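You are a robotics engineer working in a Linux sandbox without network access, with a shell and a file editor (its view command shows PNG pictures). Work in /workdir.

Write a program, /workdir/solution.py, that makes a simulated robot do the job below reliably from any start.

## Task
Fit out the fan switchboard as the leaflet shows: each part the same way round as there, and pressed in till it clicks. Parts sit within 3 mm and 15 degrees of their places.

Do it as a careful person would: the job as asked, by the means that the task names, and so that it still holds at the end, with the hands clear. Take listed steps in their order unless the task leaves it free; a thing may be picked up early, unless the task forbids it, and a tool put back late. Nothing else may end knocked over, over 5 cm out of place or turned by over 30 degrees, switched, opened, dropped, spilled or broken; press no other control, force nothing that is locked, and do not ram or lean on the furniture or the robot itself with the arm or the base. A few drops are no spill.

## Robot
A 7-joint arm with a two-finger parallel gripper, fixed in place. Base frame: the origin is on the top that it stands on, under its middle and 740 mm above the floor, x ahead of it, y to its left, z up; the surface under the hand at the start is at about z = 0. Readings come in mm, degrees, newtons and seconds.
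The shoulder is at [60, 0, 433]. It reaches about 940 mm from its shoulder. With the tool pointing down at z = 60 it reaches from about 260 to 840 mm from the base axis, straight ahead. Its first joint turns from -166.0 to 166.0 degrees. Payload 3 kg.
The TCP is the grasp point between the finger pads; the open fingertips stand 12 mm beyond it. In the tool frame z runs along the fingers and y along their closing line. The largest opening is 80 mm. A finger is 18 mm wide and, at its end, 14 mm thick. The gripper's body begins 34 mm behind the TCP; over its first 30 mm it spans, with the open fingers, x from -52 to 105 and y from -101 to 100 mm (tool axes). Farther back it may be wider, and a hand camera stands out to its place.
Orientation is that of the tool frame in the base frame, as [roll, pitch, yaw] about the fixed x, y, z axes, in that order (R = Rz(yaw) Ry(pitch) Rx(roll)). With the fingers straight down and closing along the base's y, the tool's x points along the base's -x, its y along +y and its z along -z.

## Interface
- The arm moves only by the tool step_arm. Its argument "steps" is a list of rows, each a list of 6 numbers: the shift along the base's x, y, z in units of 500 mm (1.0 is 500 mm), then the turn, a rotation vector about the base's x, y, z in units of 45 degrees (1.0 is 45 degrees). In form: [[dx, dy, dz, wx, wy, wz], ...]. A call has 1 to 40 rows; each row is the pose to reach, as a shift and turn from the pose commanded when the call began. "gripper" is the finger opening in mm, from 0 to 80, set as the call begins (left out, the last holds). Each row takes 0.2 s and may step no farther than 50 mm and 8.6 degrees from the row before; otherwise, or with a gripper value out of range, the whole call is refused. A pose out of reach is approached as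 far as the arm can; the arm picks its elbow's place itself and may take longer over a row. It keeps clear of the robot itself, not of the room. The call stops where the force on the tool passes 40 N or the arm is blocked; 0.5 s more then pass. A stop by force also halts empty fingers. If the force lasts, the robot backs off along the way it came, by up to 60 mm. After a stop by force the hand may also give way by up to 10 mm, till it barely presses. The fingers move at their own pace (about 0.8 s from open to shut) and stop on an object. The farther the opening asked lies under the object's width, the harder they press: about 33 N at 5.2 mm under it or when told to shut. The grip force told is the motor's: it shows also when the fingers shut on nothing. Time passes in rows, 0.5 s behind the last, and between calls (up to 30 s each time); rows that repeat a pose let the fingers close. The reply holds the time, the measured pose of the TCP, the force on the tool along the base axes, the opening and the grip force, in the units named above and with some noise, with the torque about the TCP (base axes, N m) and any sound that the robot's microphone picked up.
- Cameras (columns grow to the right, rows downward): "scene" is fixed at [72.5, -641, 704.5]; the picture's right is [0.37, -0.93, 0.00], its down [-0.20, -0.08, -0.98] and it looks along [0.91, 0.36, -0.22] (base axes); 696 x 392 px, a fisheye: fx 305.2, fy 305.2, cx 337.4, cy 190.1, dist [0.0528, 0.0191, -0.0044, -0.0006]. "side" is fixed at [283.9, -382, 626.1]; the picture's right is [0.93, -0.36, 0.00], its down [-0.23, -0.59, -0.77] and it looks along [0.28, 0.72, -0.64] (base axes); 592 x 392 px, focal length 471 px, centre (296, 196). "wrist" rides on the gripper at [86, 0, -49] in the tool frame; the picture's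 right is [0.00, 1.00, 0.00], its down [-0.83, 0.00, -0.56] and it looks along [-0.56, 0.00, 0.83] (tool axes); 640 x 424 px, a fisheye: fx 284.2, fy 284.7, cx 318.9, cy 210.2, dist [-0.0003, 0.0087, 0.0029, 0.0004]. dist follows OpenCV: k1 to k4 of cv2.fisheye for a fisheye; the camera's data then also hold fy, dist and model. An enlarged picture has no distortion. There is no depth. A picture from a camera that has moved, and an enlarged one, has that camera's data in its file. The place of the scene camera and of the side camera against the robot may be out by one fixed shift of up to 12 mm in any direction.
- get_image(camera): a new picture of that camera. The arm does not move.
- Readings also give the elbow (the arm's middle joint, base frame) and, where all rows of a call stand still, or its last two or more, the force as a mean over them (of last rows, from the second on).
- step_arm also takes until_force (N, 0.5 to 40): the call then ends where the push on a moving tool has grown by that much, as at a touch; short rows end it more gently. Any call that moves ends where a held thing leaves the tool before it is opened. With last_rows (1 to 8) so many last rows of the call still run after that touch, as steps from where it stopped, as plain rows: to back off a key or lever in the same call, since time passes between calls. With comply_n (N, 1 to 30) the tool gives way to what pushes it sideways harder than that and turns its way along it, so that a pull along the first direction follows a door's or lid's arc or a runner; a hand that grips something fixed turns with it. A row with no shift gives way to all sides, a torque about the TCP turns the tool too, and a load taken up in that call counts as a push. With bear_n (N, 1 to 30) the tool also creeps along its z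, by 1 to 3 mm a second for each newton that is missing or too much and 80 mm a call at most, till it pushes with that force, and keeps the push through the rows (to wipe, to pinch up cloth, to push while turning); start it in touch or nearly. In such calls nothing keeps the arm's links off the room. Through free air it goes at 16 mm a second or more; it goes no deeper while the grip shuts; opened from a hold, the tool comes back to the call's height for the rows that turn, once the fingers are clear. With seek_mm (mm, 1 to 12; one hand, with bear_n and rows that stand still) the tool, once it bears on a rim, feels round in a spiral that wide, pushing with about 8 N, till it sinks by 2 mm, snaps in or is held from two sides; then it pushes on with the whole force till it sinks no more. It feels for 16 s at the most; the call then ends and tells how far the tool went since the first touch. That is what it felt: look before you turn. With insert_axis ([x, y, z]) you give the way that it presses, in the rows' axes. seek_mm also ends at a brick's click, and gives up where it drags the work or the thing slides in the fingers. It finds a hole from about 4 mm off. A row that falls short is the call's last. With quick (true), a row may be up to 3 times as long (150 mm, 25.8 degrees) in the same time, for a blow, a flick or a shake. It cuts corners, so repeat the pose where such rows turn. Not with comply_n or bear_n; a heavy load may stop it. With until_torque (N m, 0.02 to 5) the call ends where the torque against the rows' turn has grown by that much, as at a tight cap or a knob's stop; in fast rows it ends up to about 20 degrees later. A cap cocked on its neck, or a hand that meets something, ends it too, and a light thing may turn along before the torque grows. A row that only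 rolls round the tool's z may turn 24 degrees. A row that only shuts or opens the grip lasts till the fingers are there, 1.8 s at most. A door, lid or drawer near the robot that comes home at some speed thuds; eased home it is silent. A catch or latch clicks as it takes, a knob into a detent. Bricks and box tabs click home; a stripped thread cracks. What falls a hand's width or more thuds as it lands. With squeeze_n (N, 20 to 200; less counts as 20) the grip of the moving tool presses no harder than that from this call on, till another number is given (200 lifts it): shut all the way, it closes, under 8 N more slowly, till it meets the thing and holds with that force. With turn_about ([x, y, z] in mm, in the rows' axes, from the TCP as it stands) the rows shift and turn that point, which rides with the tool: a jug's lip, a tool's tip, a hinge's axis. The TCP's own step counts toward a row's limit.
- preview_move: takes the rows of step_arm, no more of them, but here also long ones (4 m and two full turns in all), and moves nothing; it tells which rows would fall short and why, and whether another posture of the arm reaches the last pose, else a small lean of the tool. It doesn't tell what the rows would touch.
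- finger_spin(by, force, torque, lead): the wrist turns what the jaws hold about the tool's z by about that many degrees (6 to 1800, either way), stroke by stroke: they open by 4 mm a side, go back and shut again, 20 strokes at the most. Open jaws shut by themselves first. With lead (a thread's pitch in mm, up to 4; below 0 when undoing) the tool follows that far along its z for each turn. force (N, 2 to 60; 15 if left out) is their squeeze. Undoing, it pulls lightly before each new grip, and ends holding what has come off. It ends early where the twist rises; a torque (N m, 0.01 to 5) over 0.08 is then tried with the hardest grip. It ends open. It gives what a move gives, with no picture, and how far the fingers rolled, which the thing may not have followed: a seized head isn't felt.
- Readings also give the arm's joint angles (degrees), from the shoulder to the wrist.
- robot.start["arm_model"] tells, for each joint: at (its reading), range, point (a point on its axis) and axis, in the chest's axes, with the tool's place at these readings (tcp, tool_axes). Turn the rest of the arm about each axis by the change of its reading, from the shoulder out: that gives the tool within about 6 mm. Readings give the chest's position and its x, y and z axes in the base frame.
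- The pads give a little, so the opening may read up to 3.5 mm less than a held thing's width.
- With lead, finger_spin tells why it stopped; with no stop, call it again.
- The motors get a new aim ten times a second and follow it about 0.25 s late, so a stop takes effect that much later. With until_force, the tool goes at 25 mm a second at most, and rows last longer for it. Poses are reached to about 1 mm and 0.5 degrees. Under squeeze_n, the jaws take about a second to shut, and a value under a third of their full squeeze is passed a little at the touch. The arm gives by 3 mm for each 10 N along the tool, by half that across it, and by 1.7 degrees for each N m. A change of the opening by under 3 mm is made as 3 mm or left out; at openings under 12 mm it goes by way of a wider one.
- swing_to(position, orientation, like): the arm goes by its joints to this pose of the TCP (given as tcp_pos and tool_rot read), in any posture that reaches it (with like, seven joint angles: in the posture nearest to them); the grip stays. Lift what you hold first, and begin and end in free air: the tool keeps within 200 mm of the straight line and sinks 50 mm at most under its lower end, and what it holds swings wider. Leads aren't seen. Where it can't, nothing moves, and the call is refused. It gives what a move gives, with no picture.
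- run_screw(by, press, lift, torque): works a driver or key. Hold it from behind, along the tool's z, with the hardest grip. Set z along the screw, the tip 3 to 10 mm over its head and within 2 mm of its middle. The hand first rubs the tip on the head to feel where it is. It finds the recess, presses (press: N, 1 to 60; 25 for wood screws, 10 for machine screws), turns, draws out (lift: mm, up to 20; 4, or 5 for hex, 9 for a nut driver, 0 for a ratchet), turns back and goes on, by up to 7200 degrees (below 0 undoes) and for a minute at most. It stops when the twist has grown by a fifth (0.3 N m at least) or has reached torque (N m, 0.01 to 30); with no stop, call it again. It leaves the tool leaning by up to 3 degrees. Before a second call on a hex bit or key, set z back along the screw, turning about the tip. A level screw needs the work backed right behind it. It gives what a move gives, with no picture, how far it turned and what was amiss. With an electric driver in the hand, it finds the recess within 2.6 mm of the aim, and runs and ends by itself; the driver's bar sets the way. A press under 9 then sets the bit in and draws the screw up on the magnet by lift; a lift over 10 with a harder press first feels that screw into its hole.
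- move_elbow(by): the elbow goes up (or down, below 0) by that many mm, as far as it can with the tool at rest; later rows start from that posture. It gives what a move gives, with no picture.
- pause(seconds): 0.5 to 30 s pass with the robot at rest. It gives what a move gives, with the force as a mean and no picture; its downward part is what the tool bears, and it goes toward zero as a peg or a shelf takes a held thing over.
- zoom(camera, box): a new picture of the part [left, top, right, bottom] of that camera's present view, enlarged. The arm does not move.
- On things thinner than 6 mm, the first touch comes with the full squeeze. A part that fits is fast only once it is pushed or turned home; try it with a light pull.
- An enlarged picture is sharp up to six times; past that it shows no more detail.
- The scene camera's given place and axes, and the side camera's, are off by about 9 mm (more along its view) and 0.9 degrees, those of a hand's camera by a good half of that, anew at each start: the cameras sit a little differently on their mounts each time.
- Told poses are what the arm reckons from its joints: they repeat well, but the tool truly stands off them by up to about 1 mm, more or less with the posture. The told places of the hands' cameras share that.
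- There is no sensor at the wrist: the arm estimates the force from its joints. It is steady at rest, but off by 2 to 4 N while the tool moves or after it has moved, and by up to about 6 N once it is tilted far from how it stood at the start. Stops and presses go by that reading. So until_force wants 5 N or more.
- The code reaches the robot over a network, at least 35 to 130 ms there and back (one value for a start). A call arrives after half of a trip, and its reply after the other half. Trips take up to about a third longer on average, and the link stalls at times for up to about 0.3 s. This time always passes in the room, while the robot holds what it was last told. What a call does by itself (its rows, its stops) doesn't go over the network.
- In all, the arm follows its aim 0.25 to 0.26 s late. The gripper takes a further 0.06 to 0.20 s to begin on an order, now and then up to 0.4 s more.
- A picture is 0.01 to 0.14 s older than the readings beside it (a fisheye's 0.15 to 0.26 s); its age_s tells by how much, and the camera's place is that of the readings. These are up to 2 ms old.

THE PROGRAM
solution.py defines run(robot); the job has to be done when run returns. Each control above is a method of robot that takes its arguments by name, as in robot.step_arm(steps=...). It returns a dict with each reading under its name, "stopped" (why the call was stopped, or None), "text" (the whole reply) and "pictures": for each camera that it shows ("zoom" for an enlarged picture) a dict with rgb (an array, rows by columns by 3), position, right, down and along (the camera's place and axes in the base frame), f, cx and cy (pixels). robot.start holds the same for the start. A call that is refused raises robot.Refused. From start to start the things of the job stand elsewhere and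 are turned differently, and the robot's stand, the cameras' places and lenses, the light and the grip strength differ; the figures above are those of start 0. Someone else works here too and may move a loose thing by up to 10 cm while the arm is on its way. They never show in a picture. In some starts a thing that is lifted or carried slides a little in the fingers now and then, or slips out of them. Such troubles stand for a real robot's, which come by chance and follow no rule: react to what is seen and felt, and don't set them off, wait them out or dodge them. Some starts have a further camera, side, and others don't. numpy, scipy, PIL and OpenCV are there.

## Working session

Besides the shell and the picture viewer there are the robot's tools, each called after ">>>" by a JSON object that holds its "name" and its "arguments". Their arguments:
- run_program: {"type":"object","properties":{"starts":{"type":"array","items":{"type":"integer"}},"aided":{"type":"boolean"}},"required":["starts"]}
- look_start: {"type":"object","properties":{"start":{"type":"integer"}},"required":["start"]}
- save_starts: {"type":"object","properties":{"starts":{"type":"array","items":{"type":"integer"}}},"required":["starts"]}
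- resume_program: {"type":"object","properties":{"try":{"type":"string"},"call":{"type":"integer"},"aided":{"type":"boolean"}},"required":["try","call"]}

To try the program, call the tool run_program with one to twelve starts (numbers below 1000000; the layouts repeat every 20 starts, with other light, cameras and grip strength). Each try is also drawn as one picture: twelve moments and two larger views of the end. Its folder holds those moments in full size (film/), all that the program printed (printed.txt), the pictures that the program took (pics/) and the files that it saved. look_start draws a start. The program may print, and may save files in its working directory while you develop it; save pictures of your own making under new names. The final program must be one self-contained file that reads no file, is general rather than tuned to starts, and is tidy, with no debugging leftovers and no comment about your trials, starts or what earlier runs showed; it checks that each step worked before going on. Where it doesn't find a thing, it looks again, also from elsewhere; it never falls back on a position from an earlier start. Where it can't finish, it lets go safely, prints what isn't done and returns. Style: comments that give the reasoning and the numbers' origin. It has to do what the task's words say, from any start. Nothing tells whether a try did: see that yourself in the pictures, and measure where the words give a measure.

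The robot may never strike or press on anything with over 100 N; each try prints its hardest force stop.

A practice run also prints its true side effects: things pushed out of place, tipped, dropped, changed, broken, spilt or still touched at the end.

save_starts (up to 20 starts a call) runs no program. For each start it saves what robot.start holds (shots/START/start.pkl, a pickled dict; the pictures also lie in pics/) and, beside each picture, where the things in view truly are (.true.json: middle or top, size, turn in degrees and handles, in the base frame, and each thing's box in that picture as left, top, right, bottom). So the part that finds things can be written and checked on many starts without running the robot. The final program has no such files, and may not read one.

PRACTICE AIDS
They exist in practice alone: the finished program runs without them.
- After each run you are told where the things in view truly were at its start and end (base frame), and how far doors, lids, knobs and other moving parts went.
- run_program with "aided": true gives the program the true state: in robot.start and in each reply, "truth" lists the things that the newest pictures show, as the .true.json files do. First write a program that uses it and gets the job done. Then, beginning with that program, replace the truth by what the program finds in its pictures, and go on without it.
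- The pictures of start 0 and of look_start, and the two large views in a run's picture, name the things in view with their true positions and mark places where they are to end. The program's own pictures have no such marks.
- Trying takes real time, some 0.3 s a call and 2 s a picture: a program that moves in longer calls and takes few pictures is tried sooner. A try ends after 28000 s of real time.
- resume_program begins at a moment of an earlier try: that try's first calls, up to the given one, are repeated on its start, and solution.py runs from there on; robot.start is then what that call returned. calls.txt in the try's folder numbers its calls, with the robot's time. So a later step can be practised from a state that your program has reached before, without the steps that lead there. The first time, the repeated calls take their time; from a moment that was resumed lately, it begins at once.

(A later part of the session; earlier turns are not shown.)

>>> {"name": "run_program", "arguments": {"starts": [30,31,32,33,34,35,36,37]}}

```text
start 30: the program ran to its end; ended at 1163 s after 686 calls; force stops 0; side effects: none; picture: runs/017_start30/film.png
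truly, at the start (base frame, mm): white switch module middle [577.0, 179.0, 11.0], turned 21.0 degrees; white switch module middle [318.0, 87.0, 11.0], turned 106.0 degrees; white switch module middle [597.0, 384.0, 11.0], turned 103.0 degrees; white switch module middle [786.0, 317.0, 11.0], turned 170.0 degrees; red indicator module middle [408.0, 241.0, 11.0], turned 79.0 degrees; ivory fuse holder middle [342.0, 281.0, 11.0], turned 154.0 degrees; cream fan regulator middle [255.0, 133.0, 20.0], turned -123.0 degrees; grey dimmer module middle [310.0, -96.0, 11.0], turned -146.0 degrees; white socket module middle [549.0, -61.0, 15.0], turned -62.0 degrees; green fuse carrier middle [634.0, 81.0, 8.0], turned 159.0 degrees; blue regulator knob middle [261.0, -281.0, 8.0], turned 34.0 degrees; black dimmer knob middle [342.0, -179.0, 8.0], turned -3.0 degrees; leaflet middle [650.0, -168.0, 133.0], turned -135.0 degrees; fan switchboard middle [448.0, 47.0, 23.0], turned -135.0 degrees
truly, at the end (base frame, mm): white switch module middle [505.0, 53.0, 42.0], turned -135.0 degrees; white switch module middle [526.0, 74.0, 42.0], turned -136.0 degrees; white switch module middle [484.0, 32.0, 42.0], turned -135.0 degrees; white switch module middle [463.0, 10.0, 42.0], turned -135.0 degrees; red indicator module middle [441.0, -11.0, 41.0], turned 45.0 degrees; ivory fuse holder middle [420.0, -32.0, 39.0], turned 45.0 degrees; cream fan regulator middle [467.0, 117.0, 44.0], turned -135.0 degrees; grey dimmer module middle [422.0, 72.0, 44.0], turned -135.0 degrees; white socket module middle [378.0, 28.0, 39.0], turned -135.0 degrees; green fuse carrier middle [420.0, -32.0, 57.0], turned 45.0 degrees; blue regulator knob middle [467.0, 117.0, 63.0], turned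 -135.0 degrees; black dimmer knob middle [422.0, 72.0, 63.0], turned 74.0 degrees; fan switchboard middle [448.0, 47.0, 23.0], turned -135.0 degrees; leaflet middle [650.0, -168.0, 133.0], turned -135.0 degrees
Step 11: the black dimmer knob is not where it was.
All parts are fitted.
calls 686 cpu 73

start 31: the program ran to its end; ended at 1158 s after 660 calls; force stops 0; side effects: none; picture: runs/017_start31/film.png
truly, at the start (base frame, mm): white switch module middle [619.0, 353.0, 11.0], turned -139.0 degrees; white switch module middle [370.0, 268.0, 11.0], turned 65.0 degrees; white switch module middle [759.0, 445.0, 11.0], turned -107.0 degrees; white switch module middle [430.0, 415.0, 11.0], turned 36.0 degrees; red indicator module middle [663.0, 238.0, 11.0], turned -139.0 degrees; ivory fuse holder middle [659.0, 449.0, 11.0], turned -114.0 degrees; cream fan regulator middle [394.0, -70.0, 20.0], turned -137.0 degrees; grey dimmer module middle [530.0, 30.0, 12.0], turned 121.0 degrees; white socket module middle [269.0, -156.0, 15.0], turned -169.0 degrees; green fuse carrier middle [741.0, 322.0, 8.0], turned -95.0 degrees; blue regulator knob middle [212.0, -16.0, 8.0], turned -118.0 degrees; black dimmer knob middle [401.0, 10.0, 8.0], turned -24.0 degrees; leaflet middle [610.0, -104.0, 133.0], turned -136.0 degrees; red scrap tray middle [133.0, -154.0, 12.0], turned -135.0 degrees; fan switchboard middle [483.0, 153.0, 23.0], turned -135.0 degrees
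truly, at the end (base frame, mm): white switch module middle [518.0, 139.0, 42.0], turned -135.0 degrees; white switch module middle [561.0, 181.0, 42.0], turned -135.0 degrees; white switch module middle [497.0, 117.0, 42.0], turned -135.0 degrees; white switch module middle [540.0, 160.0, 42.0], turned -135.0 degrees; red indicator module middle [477.0, 96.0, 41.0], turned 45.0 degrees; ivory fuse holder middle [455.0, 75.0, 39.0], turned 45.0 degrees; cream fan regulator middle [501.0, 223.0, 44.0], turned -135.0 degrees; grey dimmer module middle [457.0, 178.0, 44.0], turned -134.0 degrees; white socket module middle [413.0, 134.0, 39.0], turned -135.0 degrees; green fuse carrier middle [455.0, 75.0, 57.0], turned 45.0 degrees; blue regulator knob middle [501.0, 223.0, 63.0], turned -135.0 degrees; black dimmer knob middle [457.0, 178.0, 63.0], turned -68.0 degrees; fan switchboard middle [482.0, 153.0, 23.0], turned -135.0 degrees; leaflet middle [610.0, -104.0, 133.0], turned -136.0 degrees
Step 9: the grey dimmer is not where it was.
All parts are fitted.
calls 660 cpu 72

start 32: the program ran to its end; ended at 1119 s after 622 calls; force stops 0; side effects: none; picture: runs/017_start32/film.png
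truly, at the start (base frame, mm): white switch module middle [790.0, -257.0, 11.0], turned 145.0 degrees; white switch module middle [497.0, -75.0, 11.0], turned 100.0 degrees; white switch module middle [279.0, -368.0, 11.0], turned -138.0 degrees; white switch module middle [666.0, -134.0, 11.0], turned -178.0 degrees; red indicator module middle [659.0, -42.0, 11.0], turned 31.0 degrees; ivory fuse holder middle [684.0, -260.0, 11.0], turned -158.0 degrees; cream fan regulator middle [124.0, -408.0, 20.0], turned -146.0 degrees; grey dimmer module middle [129.0, -255.0, 11.0], turned -73.0 degrees; white socket module middle [238.0, -275.0, 15.0], turned 157.0 degrees; green fuse carrier middle [502.0, -379.0, 8.0], turned -99.0 degrees; blue regulator knob middle [394.0, -374.0, 8.0], turned -130.0 degrees; black dimmer knob middle [353.0, -80.0, 8.0], turned -8.0 degrees; fan switchboard middle [450.0, -233.0, 23.0], turned 180.0 degrees
truly, at the end (base frame, mm): white switch module middle [435.0, -268.0, 42.0], turned -180.0 degrees; white switch module middle [495.0, -268.0, 42.0], turned 180.0 degrees; white switch module middle [525.0, -268.0, 42.0], turned -179.0 degrees; white switch module middle [465.0, -268.0, 42.0], turned -180.0 degrees; red indicator module middle [405.0, -268.0, 41.0], turned 0.0 degrees; ivory fuse holder middle [375.0, -268.0, 39.0], turned 0.0 degrees; cream fan regulator middle [513.0, -196.0, 44.0], turned -180.0 degrees; grey dimmer module middle [450.0, -196.0, 44.0], turned 1.0 degrees; white socket module middle [387.0, -196.0, 39.0], turned -180.0 degrees; green fuse carrier middle [375.0, -268.0, 57.0], turned 180.0 degrees; blue regulator knob middle [513.0, -196.0, 63.0], turned -180.0 degrees; black dimmer knob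 middle [450.0, -196.0, 63.0], turned -97.0 degrees; fan switchboard middle [450.0, -232.0, 23.0], turned 180.0 degrees; leaflet middle [426.0, -522.0, 133.0], turned -178.0 degrees
All parts are fitted.
calls 622 cpu 66

start 33: the program ran to its end; ended at 1111 s after 638 calls; force stops 1, the hardest at 40 N; side effects: none; picture: runs/017_start33/film.png
truly, at the start (base frame, mm): white switch module middle [376.0, 313.0, 11.0], turned -173.0 degrees; white switch module middle [776.0, 221.0, 11.0], turned -175.0 degrees; white switch module middle [604.0, -1.0, 11.0], turned -157.0 degrees; white switch module middle [583.0, 268.0, 11.0], turned -40.0 degrees; red indicator module middle [713.0, 136.0, 11.0], turned 24.0 degrees; ivory fuse holder middle [844.0, 107.0, 11.0], turned -49.0 degrees; cream fan regulator middle [542.0, -82.0, 20.0], turned -146.0 degrees; grey dimmer module middle [380.0, -128.0, 11.0], turned 111.0 degrees; white socket module middle [669.0, 56.0, 15.0], turned -72.0 degrees; green fuse carrier middle [479.0, 262.0, 8.0], turned 93.0 degrees; blue regulator knob middle [223.0, -38.0, 8.0], turned 59.0 degrees; black dimmer knob middle [442.0, -149.0, 8.0], turned 139.0 degrees; fan switchboard middle [483.0, 83.0, 23.0], turned -135.0 degrees
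truly, at the end (base frame, mm): white switch module middle [561.0, 111.0, 42.0], turned -135.0 degrees; white switch module middle [497.0, 47.0, 42.0], turned -134.0 degrees; white switch module middle [540.0, 90.0, 42.0], turned -135.0 degrees; white switch module middle [519.0, 68.0, 42.0], turned -134.0 degrees; red indicator module middle [476.0, 26.0, 41.0], turned -134.0 degrees; ivory fuse holder middle [455.0, 4.0, 39.0], turned 45.0 degrees; cream fan regulator middle [501.0, 153.0, 44.0], turned -135.0 degrees; grey dimmer module middle [457.0, 108.0, 44.0], turned 45.0 degrees; white socket module middle [412.0, 63.0, 39.0], turned -135.0 degrees; green fuse carrier middle [455.0, 4.0, 57.0], turned 46.0 degrees; blue regulator knob middle [501.0, 153.0, 63.0], turned -135.0 degrees; black dimmer knob middle [457.0, 108.0, 63.0], turned 169.0 degrees; fan switchboard middle [482.0, 83.0, 23.0], turned -135.0 degrees; leaflet middle [694.0, -129.0, 133.0], turned -135.0 degrees
Step 12: something is in the way on the table.
All parts are fitted.
calls 638 cpu 72

start 34: the program ran to its end; ended at 950 s after 568 calls; force stops 0; side effects: none; picture: runs/017_start34/film.png
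truly, at the start (base frame, mm): white switch module middle [712.0, 280.0, 11.0], turned -66.0 degrees; white switch module middle [663.0, 124.0, 11.0], turned -96.0 degrees; white switch module middle [715.0, 182.0, 11.0], turned -10.0 degrees; white switch module middle [500.0, 237.0, 11.0], turned -26.0 degrees; red indicator module middle [617.0, 194.0, 11.0], turned -159.0 degrees; ivory fuse holder middle [564.0, 273.0, 11.0], turned 21.0 degrees; cream fan regulator middle [261.0, -32.0, 20.0], turned 159.0 degrees; grey dimmer module middle [363.0, 224.0, 11.0], turned 60.0 degrees; white socket module middle [528.0, -82.0, 15.0], turned 180.0 degrees; green fuse carrier middle [440.0, 204.0, 8.0], turned -94.0 degrees; blue regulator knob middle [441.0, -183.0, 8.0], turned 43.0 degrees; black dimmer knob middle [288.0, 135.0, 8.0], turned -177.0 degrees; leaflet middle [646.0, -168.0, 133.0], turned -135.0 degrees; fan switchboard middle [448.0, 47.0, 23.0], turned -135.0 degrees
truly, at the end (base frame, mm): white switch module middle [462.0, 11.0, 42.0], turned -134.0 degrees; white switch module middle [504.0, 54.0, 42.0], turned -135.0 degrees; white switch module middle [483.0, 33.0, 42.0], turned -134.0 degrees; white switch module middle [525.0, 75.0, 42.0], turned -134.0 degrees; red indicator module middle [441.0, -10.0, 41.0], turned 45.0 degrees; ivory fuse holder middle [420.0, -31.0, 39.0], turned 46.0 degrees; cream fan regulator middle [466.0, 117.0, 44.0], turned -134.0 degrees; grey dimmer module middle [421.0, 72.0, 44.0], turned -135.0 degrees; white socket module middle [377.0, 28.0, 39.0], turned -134.0 degrees; green fuse carrier middle [420.0, -31.0, 57.0], turned 46.0 degrees; blue regulator knob middle [466.0, 117.0, 63.0], turned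 -135.0 degrees; black dimmer knob middle [421.0, 72.0, 63.0], turned 48.0 degrees; fan switchboard middle [447.0, 47.0, 23.0], turned -135.0 degrees; leaflet middle [646.0, -168.0, 133.0], turned -135.0 degrees
All parts are fitted.
calls 568 cpu 57

start 35: the program ran to its end; ended at 1164 s after 634 calls; force stops 0; side effects: none; picture: runs/017_start35/film.png
truly, at the start (base frame, mm): white switch module middle [304.0, 141.0, 11.0], turned 157.0 degrees; white switch module middle [462.0, 340.0, 11.0], turned -32.0 degrees; white switch module middle [640.0, 99.0, 11.0], turned 1.0 degrees; white switch module middle [424.0, 195.0, 11.0], turned 144.0 degrees; red indicator module middle [776.0, 105.0, 11.0], turned 172.0 degrees; ivory fuse holder middle [738.0, 279.0, 11.0], turned 129.0 degrees; cream fan regulator middle [342.0, -187.0, 20.0], turned 75.0 degrees; grey dimmer module middle [246.0, -160.0, 11.0], turned 148.0 degrees; white socket module middle [488.0, -110.0, 15.0], turned 167.0 degrees; green fuse carrier middle [578.0, 171.0, 8.0], turned 68.0 degrees; blue regulator knob middle [187.0, 109.0, 8.0], turned 139.0 degrees; black dimmer knob middle [195.0, -201.0, 8.0], turned -162.0 degrees; fan switchboard middle [448.0, 47.0, 23.0], turned -135.0 degrees; leaflet middle [659.0, -164.0, 133.0], turned -135.0 degrees
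truly, at the end (base frame, mm): white switch module middle [525.0, 75.0, 42.0], turned -134.0 degrees; white switch module middle [483.0, 33.0, 42.0], turned -134.0 degrees; white switch module middle [462.0, 11.0, 42.0], turned -135.0 degrees; white switch module middle [504.0, 54.0, 42.0], turned -134.0 degrees; red indicator module middle [441.0, -10.0, 41.0], turned 46.0 degrees; ivory fuse holder middle [420.0, -32.0, 39.0], turned -135.0 degrees; cream fan regulator middle [466.0, 117.0, 44.0], turned -134.0 degrees; grey dimmer module middle [421.0, 72.0, 44.0], turned -135.0 degrees; white socket module middle [377.0, 27.0, 39.0], turned -134.0 degrees; green fuse carrier middle [420.0, -32.0, 57.0], turned 45.0 degrees; blue regulator knob middle [466.0, 117.0, 63.0], turned -135.0 degrees; black dimmer knob middle [421.0, 72.0, 63.0], turned -146.0 degrees; fan switchboard middle [447.0, 47.0, 23.0], turned -135.0 degrees; leaflet middle [659.0, -164.0, 133.0], turned -135.0 degrees
All parts are fitted.
calls 634 cpu 74

start 36: the program ran to its end; ended at 1124 s after 654 calls; force stops 0; side effects: none; picture: runs/017_start36/film.png
truly, at the start (base frame, mm): white switch module middle [520.0, 374.0, 11.0], turned 11.0 degrees; white switch module middle [271.0, 214.0, 11.0], turned -117.0 degrees; white switch module middle [411.0, -64.0, 11.0], turned -85.0 degrees; white switch module middle [719.0, 319.0, 11.0], turned 138.0 degrees; red indicator module middle [781.0, 155.0, 11.0], turned 136.0 degrees; ivory fuse holder middle [606.0, 360.0, 11.0], turned 75.0 degrees; cream fan regulator middle [290.0, 5.0, 20.0], turned -88.0 degrees; grey dimmer module middle [301.0, -177.0, 11.0], turned 74.0 degrees; white socket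 module middle [231.0, 59.0, 15.0], turned -14.0 degrees; green fuse carrier middle [630.0, 86.0, 8.0], turned 107.0 degrees; blue regulator knob middle [257.0, -84.0, 8.0], turned -67.0 degrees; black dimmer knob middle [318.0, 175.0, 8.0], turned 7.0 degrees; leaflet middle [644.0, -93.0, 133.0], turned -136.0 degrees; fan switchboard middle [448.0, 118.0, 23.0], turned -135.0 degrees
truly, at the end (base frame, mm): white switch module middle [483.0, 103.0, 42.0], turned -134.0 degrees; white switch module middle [525.0, 145.0, 42.0], turned -134.0 degrees; white switch module middle [504.0, 124.0, 42.0], turned -135.0 degrees; white switch module middle [462.0, 82.0, 42.0], turned -135.0 degrees; red indicator module middle [441.0, 60.0, 41.0], turned 46.0 degrees; ivory fuse holder middle [419.0, 39.0, 39.0], turned -135.0 degrees; cream fan regulator middle [466.0, 188.0, 44.0], turned -135.0 degrees; grey dimmer module middle [421.0, 143.0, 44.0], turned -134.0 degrees; white socket module middle [377.0, 98.0, 39.0], turned -135.0 degrees; green fuse carrier middle [419.0, 39.0, 57.0], turned 46.0 degrees; blue regulator knob middle [466.0, 188.0, 63.0], turned -135.0 degrees; black dimmer knob middle [421.0, 143.0, 63.0], turned -132.0 degrees; fan switchboard middle [447.0, 118.0, 23.0], turned -135.0 degrees; leaflet middle [644.0, -93.0, 133.0], turned -136.0 degrees
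All parts are fitted.
calls 654 cpu 67

start 37: the program ran to its end; ended at 1007 s after 588 calls; force stops 0; side effects: none; picture: runs/017_start37/film.png
truly, at the start (base frame, mm): white switch module middle [59.0, 533.0, 11.0], turned -124.0 degrees; white switch module middle [243.0, 697.0, 11.0], turned 137.0 degrees; white switch module middle [151.0, 627.0, 11.0], turned -82.0 degrees; white switch module middle [321.0, 668.0, 11.0], turned 114.0 degrees; red indicator module middle [328.0, 761.0, 11.0], turned 152.0 degrees; ivory fuse holder middle [86.0, 742.0, 11.0], turned -146.0 degrees; cream fan regulator middle [219.0, 240.0, 20.0], turned -93.0 degrees; grey dimmer module middle [296.0, 178.0, 11.0], turned 168.0 degrees; white socket module middle [55.0, 306.0, 15.0], turned -28.0 degrees; green fuse carrier middle [247.0, 774.0, 8.0], turned 93.0 degrees; blue regulator knob middle [440.0, 125.0, 8.0], turned 129.0 degrees; black dimmer knob middle [44.0, 382.0, 8.0], turned 61.0 degrees; leaflet middle [513.0, 425.0, 133.0], turned -85.0 degrees; fan switchboard middle [233.0, 450.0, 23.0], turned -90.0 degrees; red scrap tray middle [203.0, -15.0, 12.0], turned -90.0 degrees
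truly, at the end (base frame, mm): white switch module middle [269.0, 524.0, 42.0], turned -89.0 degrees; white switch module middle [270.0, 434.0, 42.0], turned -89.0 degrees; white switch module middle [270.0, 494.0, 42.0], turned -89.0 degrees; white switch module middle [270.0, 464.0, 42.0], turned -89.0 degrees; red indicator module middle [270.0, 404.0, 41.0], turned -90.0 degrees; ivory fuse holder middle [270.0, 374.0, 39.0], turned 90.0 degrees; cream fan regulator middle [197.0, 512.0, 44.0], turned -90.0 degrees; grey dimmer module middle [198.0, 449.0, 44.0], turned 91.0 degrees; white socket module middle [198.0, 386.0, 39.0], turned -90.0 degrees; green fuse carrier middle [270.0, 374.0, 57.0], turned 90.0 degrees; blue regulator knob middle [197.0, 512.0, 63.0], turned -91.0 degrees; black dimmer knob middle [198.0, 449.0, 63.0], turned -29.0 degrees; fan switchboard middle [234.0, 449.0, 23.0], turned -90.0 degrees; leaflet middle [513.0, 425.0, 133.0], turned -85.0 degrees
All parts are fitted.
calls 588 cpu 61
```

```bash
cd /workdir && ls && wc -l src/*.py && cat src/s1_geometry.py src/s2_models.py
```

```text
base.py
build.sh
dev_tail.py
e1.py
e2.py
e3.py
e4.py
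e5.py
ed.py
fitlib.py
geo.py
kin.py
lay.py
lg.sh
m.py
o1.txt
o2.txt
p1.py
p2.py
p3.py
p4.py
p5.py
p6.py
pics
plan_a.txt
plan_b.txt
rp.py
runs
shapes_fit.py
sheet.py
shots
sm.py
solution.py
src
src_015
start0
t1.py
t2.py
t_board.py
t_col.py
t_hand.py
t_marks.py
t_plan.py
t_route.py
t_scan.py
t_sh.py
tr.py
v
views.pkl
zchk.py
  171 src/s1_geometry.py
  131 src/s2_models.py
  389 src/s3_vision.py
  207 src/s4_arm.py
  264 src/s5_bench.py
  171 src/s6_plan.py
  418 src/s7_job.py
 1751 total
"""Fit out the fan switchboard as its leaflet shows.

Only the wrist camera is used. The board is found first and serves to calibrate
that camera; then the bench is searched for the parts. A part that lies on its
side is stood up on a free spot, taken again from above, lined up with its seat
in one picture that shows both, and pressed in till it clicks.

Lengths are in mm, angles in degrees, forces in N. A pose is a 4 x 4 matrix, in
the robot's base frame unless said otherwise.
"""
import contextlib
import itertools
from collections import Counter

import cv2
import numpy as np
from scipy import fft, ndimage
from scipy.spatial import ConvexHull
from scipy.spatial.transform import Rotation


class Setback(Exception):
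    """A step did not work out; the caller looks again and tries anew."""


# ---------------------------------------------------------------- geometry

X, Y, Z = np.eye(3)


def dot(a, b):
    return np.sum(a * b, -1)


def norm(v):
    return np.linalg.norm(v, axis=-1)


def unit(v):
    v = np.asarray(v, float)
    return v / np.maximum(norm(v), 1e-12)[..., None]


def heading(degrees):
    """The level unit vector (or vectors) at this bearing."""
    a = np.radians(degrees)
    return np.stack([np.cos(a), np.sin(a), 0 * a], -1)


def bearing(v):
    return np.degrees(np.arctan2(v[..., 1], v[..., 0]))


def wrap(degrees):
    return (degrees + 180) % 360 - 180


def frame(origin, axes):
    T = np.eye(4)
    T[:3, :3], T[:3, 3] = axes, origin
    return T


def pose(shift=(0, 0, 0), turn=(0, 0, 0)):
    """The pose with this origin, turned by this rotation vector."""
    return frame(shift, Rotation.from_rotvec(turn, degrees=True).as_matrix())


def turn_of(T):
    return Rotation.from_matrix(T[..., :3, :3]).as_rotvec(degrees=True)


def inverse(T):
    return np.linalg.inv(T)


def apply(T, points):
    return points @ np.swapaxes(T[..., :3, :3], -1, -2) + (T[:3, 3] if T.ndim == 2 else T[:, None, :3, 3])


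def raised(T, height):
    return pose(height * Z) @ T


def difference(a, b):
    """The shift and the rotation vector that lead from pose a to pose b."""
    return b[:3, 3] - a[:3, 3], turn_of(b @ inverse(a))


def tipping(a, b):
    """The shortest rotation vector that turns direction a into direction b."""
    axis = np.cross(a, b)
    angle = np.degrees(np.arctan2(norm(axis), a @ b))
    return (unit(axis) if norm(axis) > 1e-9 else Y) * angle


class Solid:
    """A convex body of one colour: the hull of `core`, rounded off by `fillet`."""

    def __init__(self, core, colour=None, fillet=0.0):
        core = np.array(core, float)
        self.core, self.colour, self.fillet = core, colour, fillet
        low, high = core.min(0), core.max(0)
        self.corners = core + fillet * (2 * core - low - high) / (high - low)
        self.span = low[2] - fillet, high[2] + fillet
        hull = ConvexHull(core)
        self.volume = hull.volume
        self.planes = np.unique(hull.equations.round(5), axis=0)
        self.faces = []
        for plane in self.planes:
            face = self.corners[abs(core @ plane[:3] + plane[3]) < 0.01]
            spokes = face - face.mean(0)
            angles = np.arctan2(np.cross(spokes[0], spokes) @ plane[:3], spokes @ spokes[0])
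            self.faces.append(face[np.argsort(angles)])
        normals = hull.equations[:, :3]
        self.edges = np.array([
            (core[triangle[k - 1]], core[triangle[k - 2]], normals[i], normals[j])
            for i, triangle in enumerate(hull.simplices) for k, j in enumerate(hull.neighbors[i])
            if j > i and normals[i] @ normals[j] < 0.9999])

    def shifted(self, by):
        return Solid(self.core + by, self.colour, self.fillet)

    def hides(self, points, eye, margin=0.0):
        """Whether the sight line from the eye to each point runs through the solid."""
        outside = points @ self.planes[:, :3].T + self.planes[:, 3] - 0.7 * self.fillet - margin + 0.02
        rate = (eye - points) @ self.planes[:, :3].T
        crossing = -outside / np.where(rate == 0, 1e-9, rate)
        return np.where(rate < 0, crossing, 0).max(1).clip(0) < np.where(rate >= 0, crossing, 1).min(1)


def block(width, length, bottom, top, colour=None, fillet=0.0, at=(0, 0)):
    return Solid([(at[0] + a * (width / 2 - fillet), at[1] + b * (length / 2 - fillet), z)
                  for a in (-1, 1) for b in (-1, 1) for z in (bottom + fillet, top - fillet)], colour, fillet)


def plug(width, length, height, chamfer, chamfer_height, colour):
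    """A block whose lower edges are chamfered, to lead it into its hole."""
    return Solid([(a * (width / 2 - inset), b * (length / 2 - inset), z) for a in (-1, 1) for b in (-1, 1)
                  for inset, z in ((chamfer, 0), (0, chamfer_height), (0, height))], colour)


def drum(diameter, bottom, top, colour=None, fillet=0.0, at=(0, 0), sides=24):
    ring = heading(np.arange(sides) * 360 / sides) * (diameter / 2 - fillet)
    return Solid([(at[0] + x, at[1] + y, z) for x, y, _ in ring for z in (bottom + fillet, top - fillet)],
                 colour, fillet)


def outline(solids, eye, spacing):
    """Points on the outlines and sharp creases that the eye sees, and the ways across those lines."""
    points, across = [], []
    for solid in solids:
        start, end, left, right = solid.edges.transpose(1, 0, 2)
        sight = unit(eye - start)
        left_seen, right_seen = dot(left, sight) > 0, dot(right, sight) > 0
        crease = left_seen & (dot(left, right) < 0.85) & (solid.fillet < 0.4)
        side = np.cross(end - start, sight)
        counts = np.maximum(1, norm(side) // spacing).astype(int) * ((left_seen != right_seen) | crease)
        edge = np.repeat(np.arange(len(counts)), counts)
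        along = (np.arange(len(edge)) - (np.cumsum(counts) - counts)[edge] + 0.5) / counts[edge]
        outward = (unit(side) * np.where(dot(side, left + right) > 0, 1, -1)[:, None])[edge]
        spots = start[edge] + (end - start)[edge] * along[:, None] + solid.fillet * outward
        seen = np.ones(len(edge), bool)
        for other in solids:
            if other is not solid:
                seen &= ~other.hides(spots, eye)
        points.append(spots[seen])
        across.append(outward[seen])
    return np.vstack(points), np.vstack(across)


# ---------------------------------------------------------------- the things
# Sizes are measured on close-up pictures. A part's frame has its origin in the
# middle of its foot, z toward its face, and x and y as the board's when fitted.

class Kind:
    """The shape of a part, and how it is held and told apart from its turned twins.

    grip: the fingertips stay above this height, to clear the seat even if the part slides up in the push
    depth: how far it slides in, or on, till it is home
    turns: turns about z that leave the outline the same
    marks: painted patches that show which way round it is
    """

    def __init__(self, name, solids, grip, depth, turns, marks=()):
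        self.name, self.solids, self.marks = name, solids, list(marks)
        self.grip, self.depth, self.turns = grip, depth, list(turns)
        self.round = len(self.turns) > 4
        self.corners = np.vstack([solid.corners for solid in solids])
        self.middle = np.average([solid.corners.mean(0) for solid in solids], 0, [s.volume for s in solids])
        self.radius = norm(self.corners - self.middle).max()
        # The ways it can lie, each as the direction that then points down: upright
        # first, then on a side, on an end and on its face.
        planes = ConvexHull(self.corners).equations
        self.downs = []
        for down in (-Z, X, Y, Z + 0.2 * X):
            for _ in range(5):
                rate = planes[:, :3] @ down
                way = -(planes[:, :3] @ self.middle + planes[:, 3]) / np.maximum(rate, 1e-6)
                down = planes[np.argmin(way), :3]
            if all(down @ other < 0.98 and not (self.round and abs(down[2] - other[2]) < 0.1)
                   for other in self.downs):
                self.downs.append(down)

    def flipped(self, T):
        return T @ pose(self.middle, 180 * X) @ pose(-self.middle)

    def twin(self, T, like):
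        """Of the poses that have the same outline as T, the one nearest to `like`."""
        if self.round and T[:3, 2] @ like[:3, 2] < 0:
            T = self.flipped(T)
        return min((T @ pose(turn=turn * Z) for turn in self.turns), key=lambda twin: norm(difference(like, twin)[1]))

    def resting(self, down, spot, yaw):
        """The pose in which it lies with `down` downward and its middle over the spot."""
        T = pose(turn=yaw * Z) @ pose(turn=tipping(down, -Z))
        T[:3, 3] = spot - np.append(apply(T, self.middle)[:2], apply(T, self.corners)[:, 2].min())
        return T

    def settled(self, T):
        """The pose that it drops into when it is let go on the table, nearly at rest."""
        downs = [pose(turn=turn * Z)[:3, :3] @ down for down in self.downs for turn in self.turns]
        down = min((T[:3, :3] @ down for down in downs), key=lambda down: down[2])
        foot = apply(T, self.middle) * (1, 1, 0)
        T = pose(foot, tipping(down, -Z)) @ pose(-foot) @ T
        return raised(T, -apply(T, self.corners)[:, 2].min())


def module(width, colour, fillet=0.8):
    """A dark body that goes into the board, under a flange that stays on top."""
    return [plug(width - 4, 39, 20, 1.5, 3, 'dark'), block(width, 45, 20, 30, colour, fillet)]


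def patch(corners, height, colour):
    return Solid([(x, y, height + dz) for x, y in corners for dz in (0, 0.05)], colour)


SHAFT = drum(6, 30, 40, 'metal', 0.5, sides=12)
ROCKER = Solid([(x, y, z) for x in (-8, 8) for y, z in ((-16.6, 30), (-16.6, 30.3), (15.8, 35), (16.5, 30))], 'white')
HALF_TURNS, QUARTER_TURNS, ANY_TURN = range(0, 360, 180), range(0, 360, 90), range(0, 360, 3)

SWITCH = Kind('white switch', module(23, 'white') + [ROCKER], 22.5, 20, HALF_TURNS,
              [block(16, 4, 30, 30.05, 'red', at=(0, -19.5))])
INDICATOR = Kind('red indicator', module(23, 'red') + [block(13.7, 26, 30, 34, 'red', 1.0)], 22.5, 20, HALF_TURNS)
HOLDER = Kind('ivory fuse holder', module(23, 'ivory', 0.3) + [block(12.7, 26.6, 30, 30.05, 'pocket')],
              22.5, 20, HALF_TURNS)
CARRIER = Kind('green fuse carrier', [plug(12, 26, 10, 1.2, 2.5, 'brass'), block(16, 32, 10, 26, 'green', 1.5)],
               14, 10, HALF_TURNS)
REGULATOR = Kind('cream fan regulator', module(46, 'ivory') + [SHAFT], 22.5, 20, QUARTER_TURNS,
                 [patch([(-3.6, 21.7), (3.6, 21.7), (0, 16)], 30, 'red')])
DIMMER = Kind('grey dimmer', module(23, 'grey') + [SHAFT], 22.5, 20, HALF_TURNS)
SOCKET = Kind('white socket', module(46, 'white'), 22.5, 20, QUARTER_TURNS,
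              [drum(size, 30, 30.05, 'dark', at=at, sides=12)
               for size, at in ((9, (0, 10.8)), (6.5, (-9.2, -7.4)), (6.5, (9.2, -7.4)))])
BLACK_KNOB = Kind('black dimmer knob', [drum(18, 0, 16, 'dark', 1.0)], 6, 10, ANY_TURN)
BLUE_KNOB = Kind('blue regulator knob', [drum(29, 0, 16, 'blue', 1.0)], 6, 10, ANY_TURN,
                 [block(3, 13.5, 16.55, 16.6, 'white', at=(0, 6.75))])

# The leaflet's steps in their order, with the place of each part's foot in the board's
# frame: origin on the table under its middle, x to the right as in the leaflet, y toward
# the row of switches. The last entry is the step whose part carries this one.
STEPS = [(SWITCH, (-75, 36, 24), None), (SWITCH, (-45, 36, 24), None), (SWITCH, (-15, 36, 24), None),
         (SWITCH, (15, 36, 24), None), (INDICATOR, (45, 36, 24), None), (HOLDER, (75, 36, 24), None),
         (CARRIER, (75, 36, 44), 5), (REGULATOR, (-63, -36, 24), None), (DIMMER, (0, -36, 24), None),
         (SOCKET, (63, -36, 24), None), (BLACK_KNOB, (0, -36, 54), 8), (BLUE_KNOB, (-63, -36, 54), 7)]
KINDS = list(dict.fromkeys(kind for kind, _, _ in STEPS))

BOARD_TOP = 44
BOX = block(220, 160, 0, BOARD_TOP, 'wood')
CLEATS = [block(256, 122, 0, 11), block(182, 196, 0, 11)]
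# The sharp lines on the board's top: its rim and its holes, each 0.6 wider than the body it takes.
BOARD_LINES = [block(216, 156, BOARD_TOP - 0.05, BOARD_TOP)] + [
    block(np.ptp(kind.solids[0].corners[:, 0]) + 0.6, 39.6, BOARD_TOP, BOARD_TOP + 0.05, at=place[:2])
    for kind, place, base in STEPS if base is None]

# The leaflet leans back at 60 degrees on a prop; its frame's origin is the middle of its front edge.
LEAFLET_WIDTH, LEAFLET_DEPTH, LEAFLET_HEIGHT, LEAFLET_SLOPE = 420, 193, 265, np.tan(np.radians(60))
LEAFLET = Solid([(x, y, z) for x in (-LEAFLET_WIDTH / 2, LEAFLET_WIDTH / 2)
                 for y, z in ((0, 0), (LEAFLET_DEPTH, 0), (LEAFLET_HEIGHT / LEAFLET_SLOPE, LEAFLET_HEIGHT))])

# In the base frame: the plate that the robot stands on, the pedestal under it and the robot's column.
STAND = [block(345, 347, 68, 100, at=(-22.5, 48.5)), drum(250, 0, 68, sides=12), drum(210, 100, 480, sides=12)]


def hand_solids(opening):
    """The fingers and what stands behind them, in the tool's frame."""
    fingers = [Solid([(a * half_width, side * (opening / 2 + out), z) for a in (-1, 1)
                      for half_width, thickness, z in ((6.5, 12, 12), (9, 14, 9.5), (10.5, 26, -34))
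                      for out in (0, thickness)]) for side in (-1, 1)]
    return fingers + HAND_BODY


HAND_BODY = [
    Solid([(a * x, b * 101, z) for a in (-1, 1) for b in (-1, 1)
           for x, z in ((18, -34), (21, -45), (27, -90), (31, -100))]),
    block(24, 25, -86, -49, at=(-40, 0)),
    Solid([(x, y, z) for y in (-15, 15)
           for x, z in ((96, -55), (111, -75), (91, -88), (75, -68), (25, -80), (25, -95))]),
    drum(90, -160, -100, sides=12)]
FINGERTIP, PAD_MIDDLE, FULL_OPENING = 12, 3, 80
```

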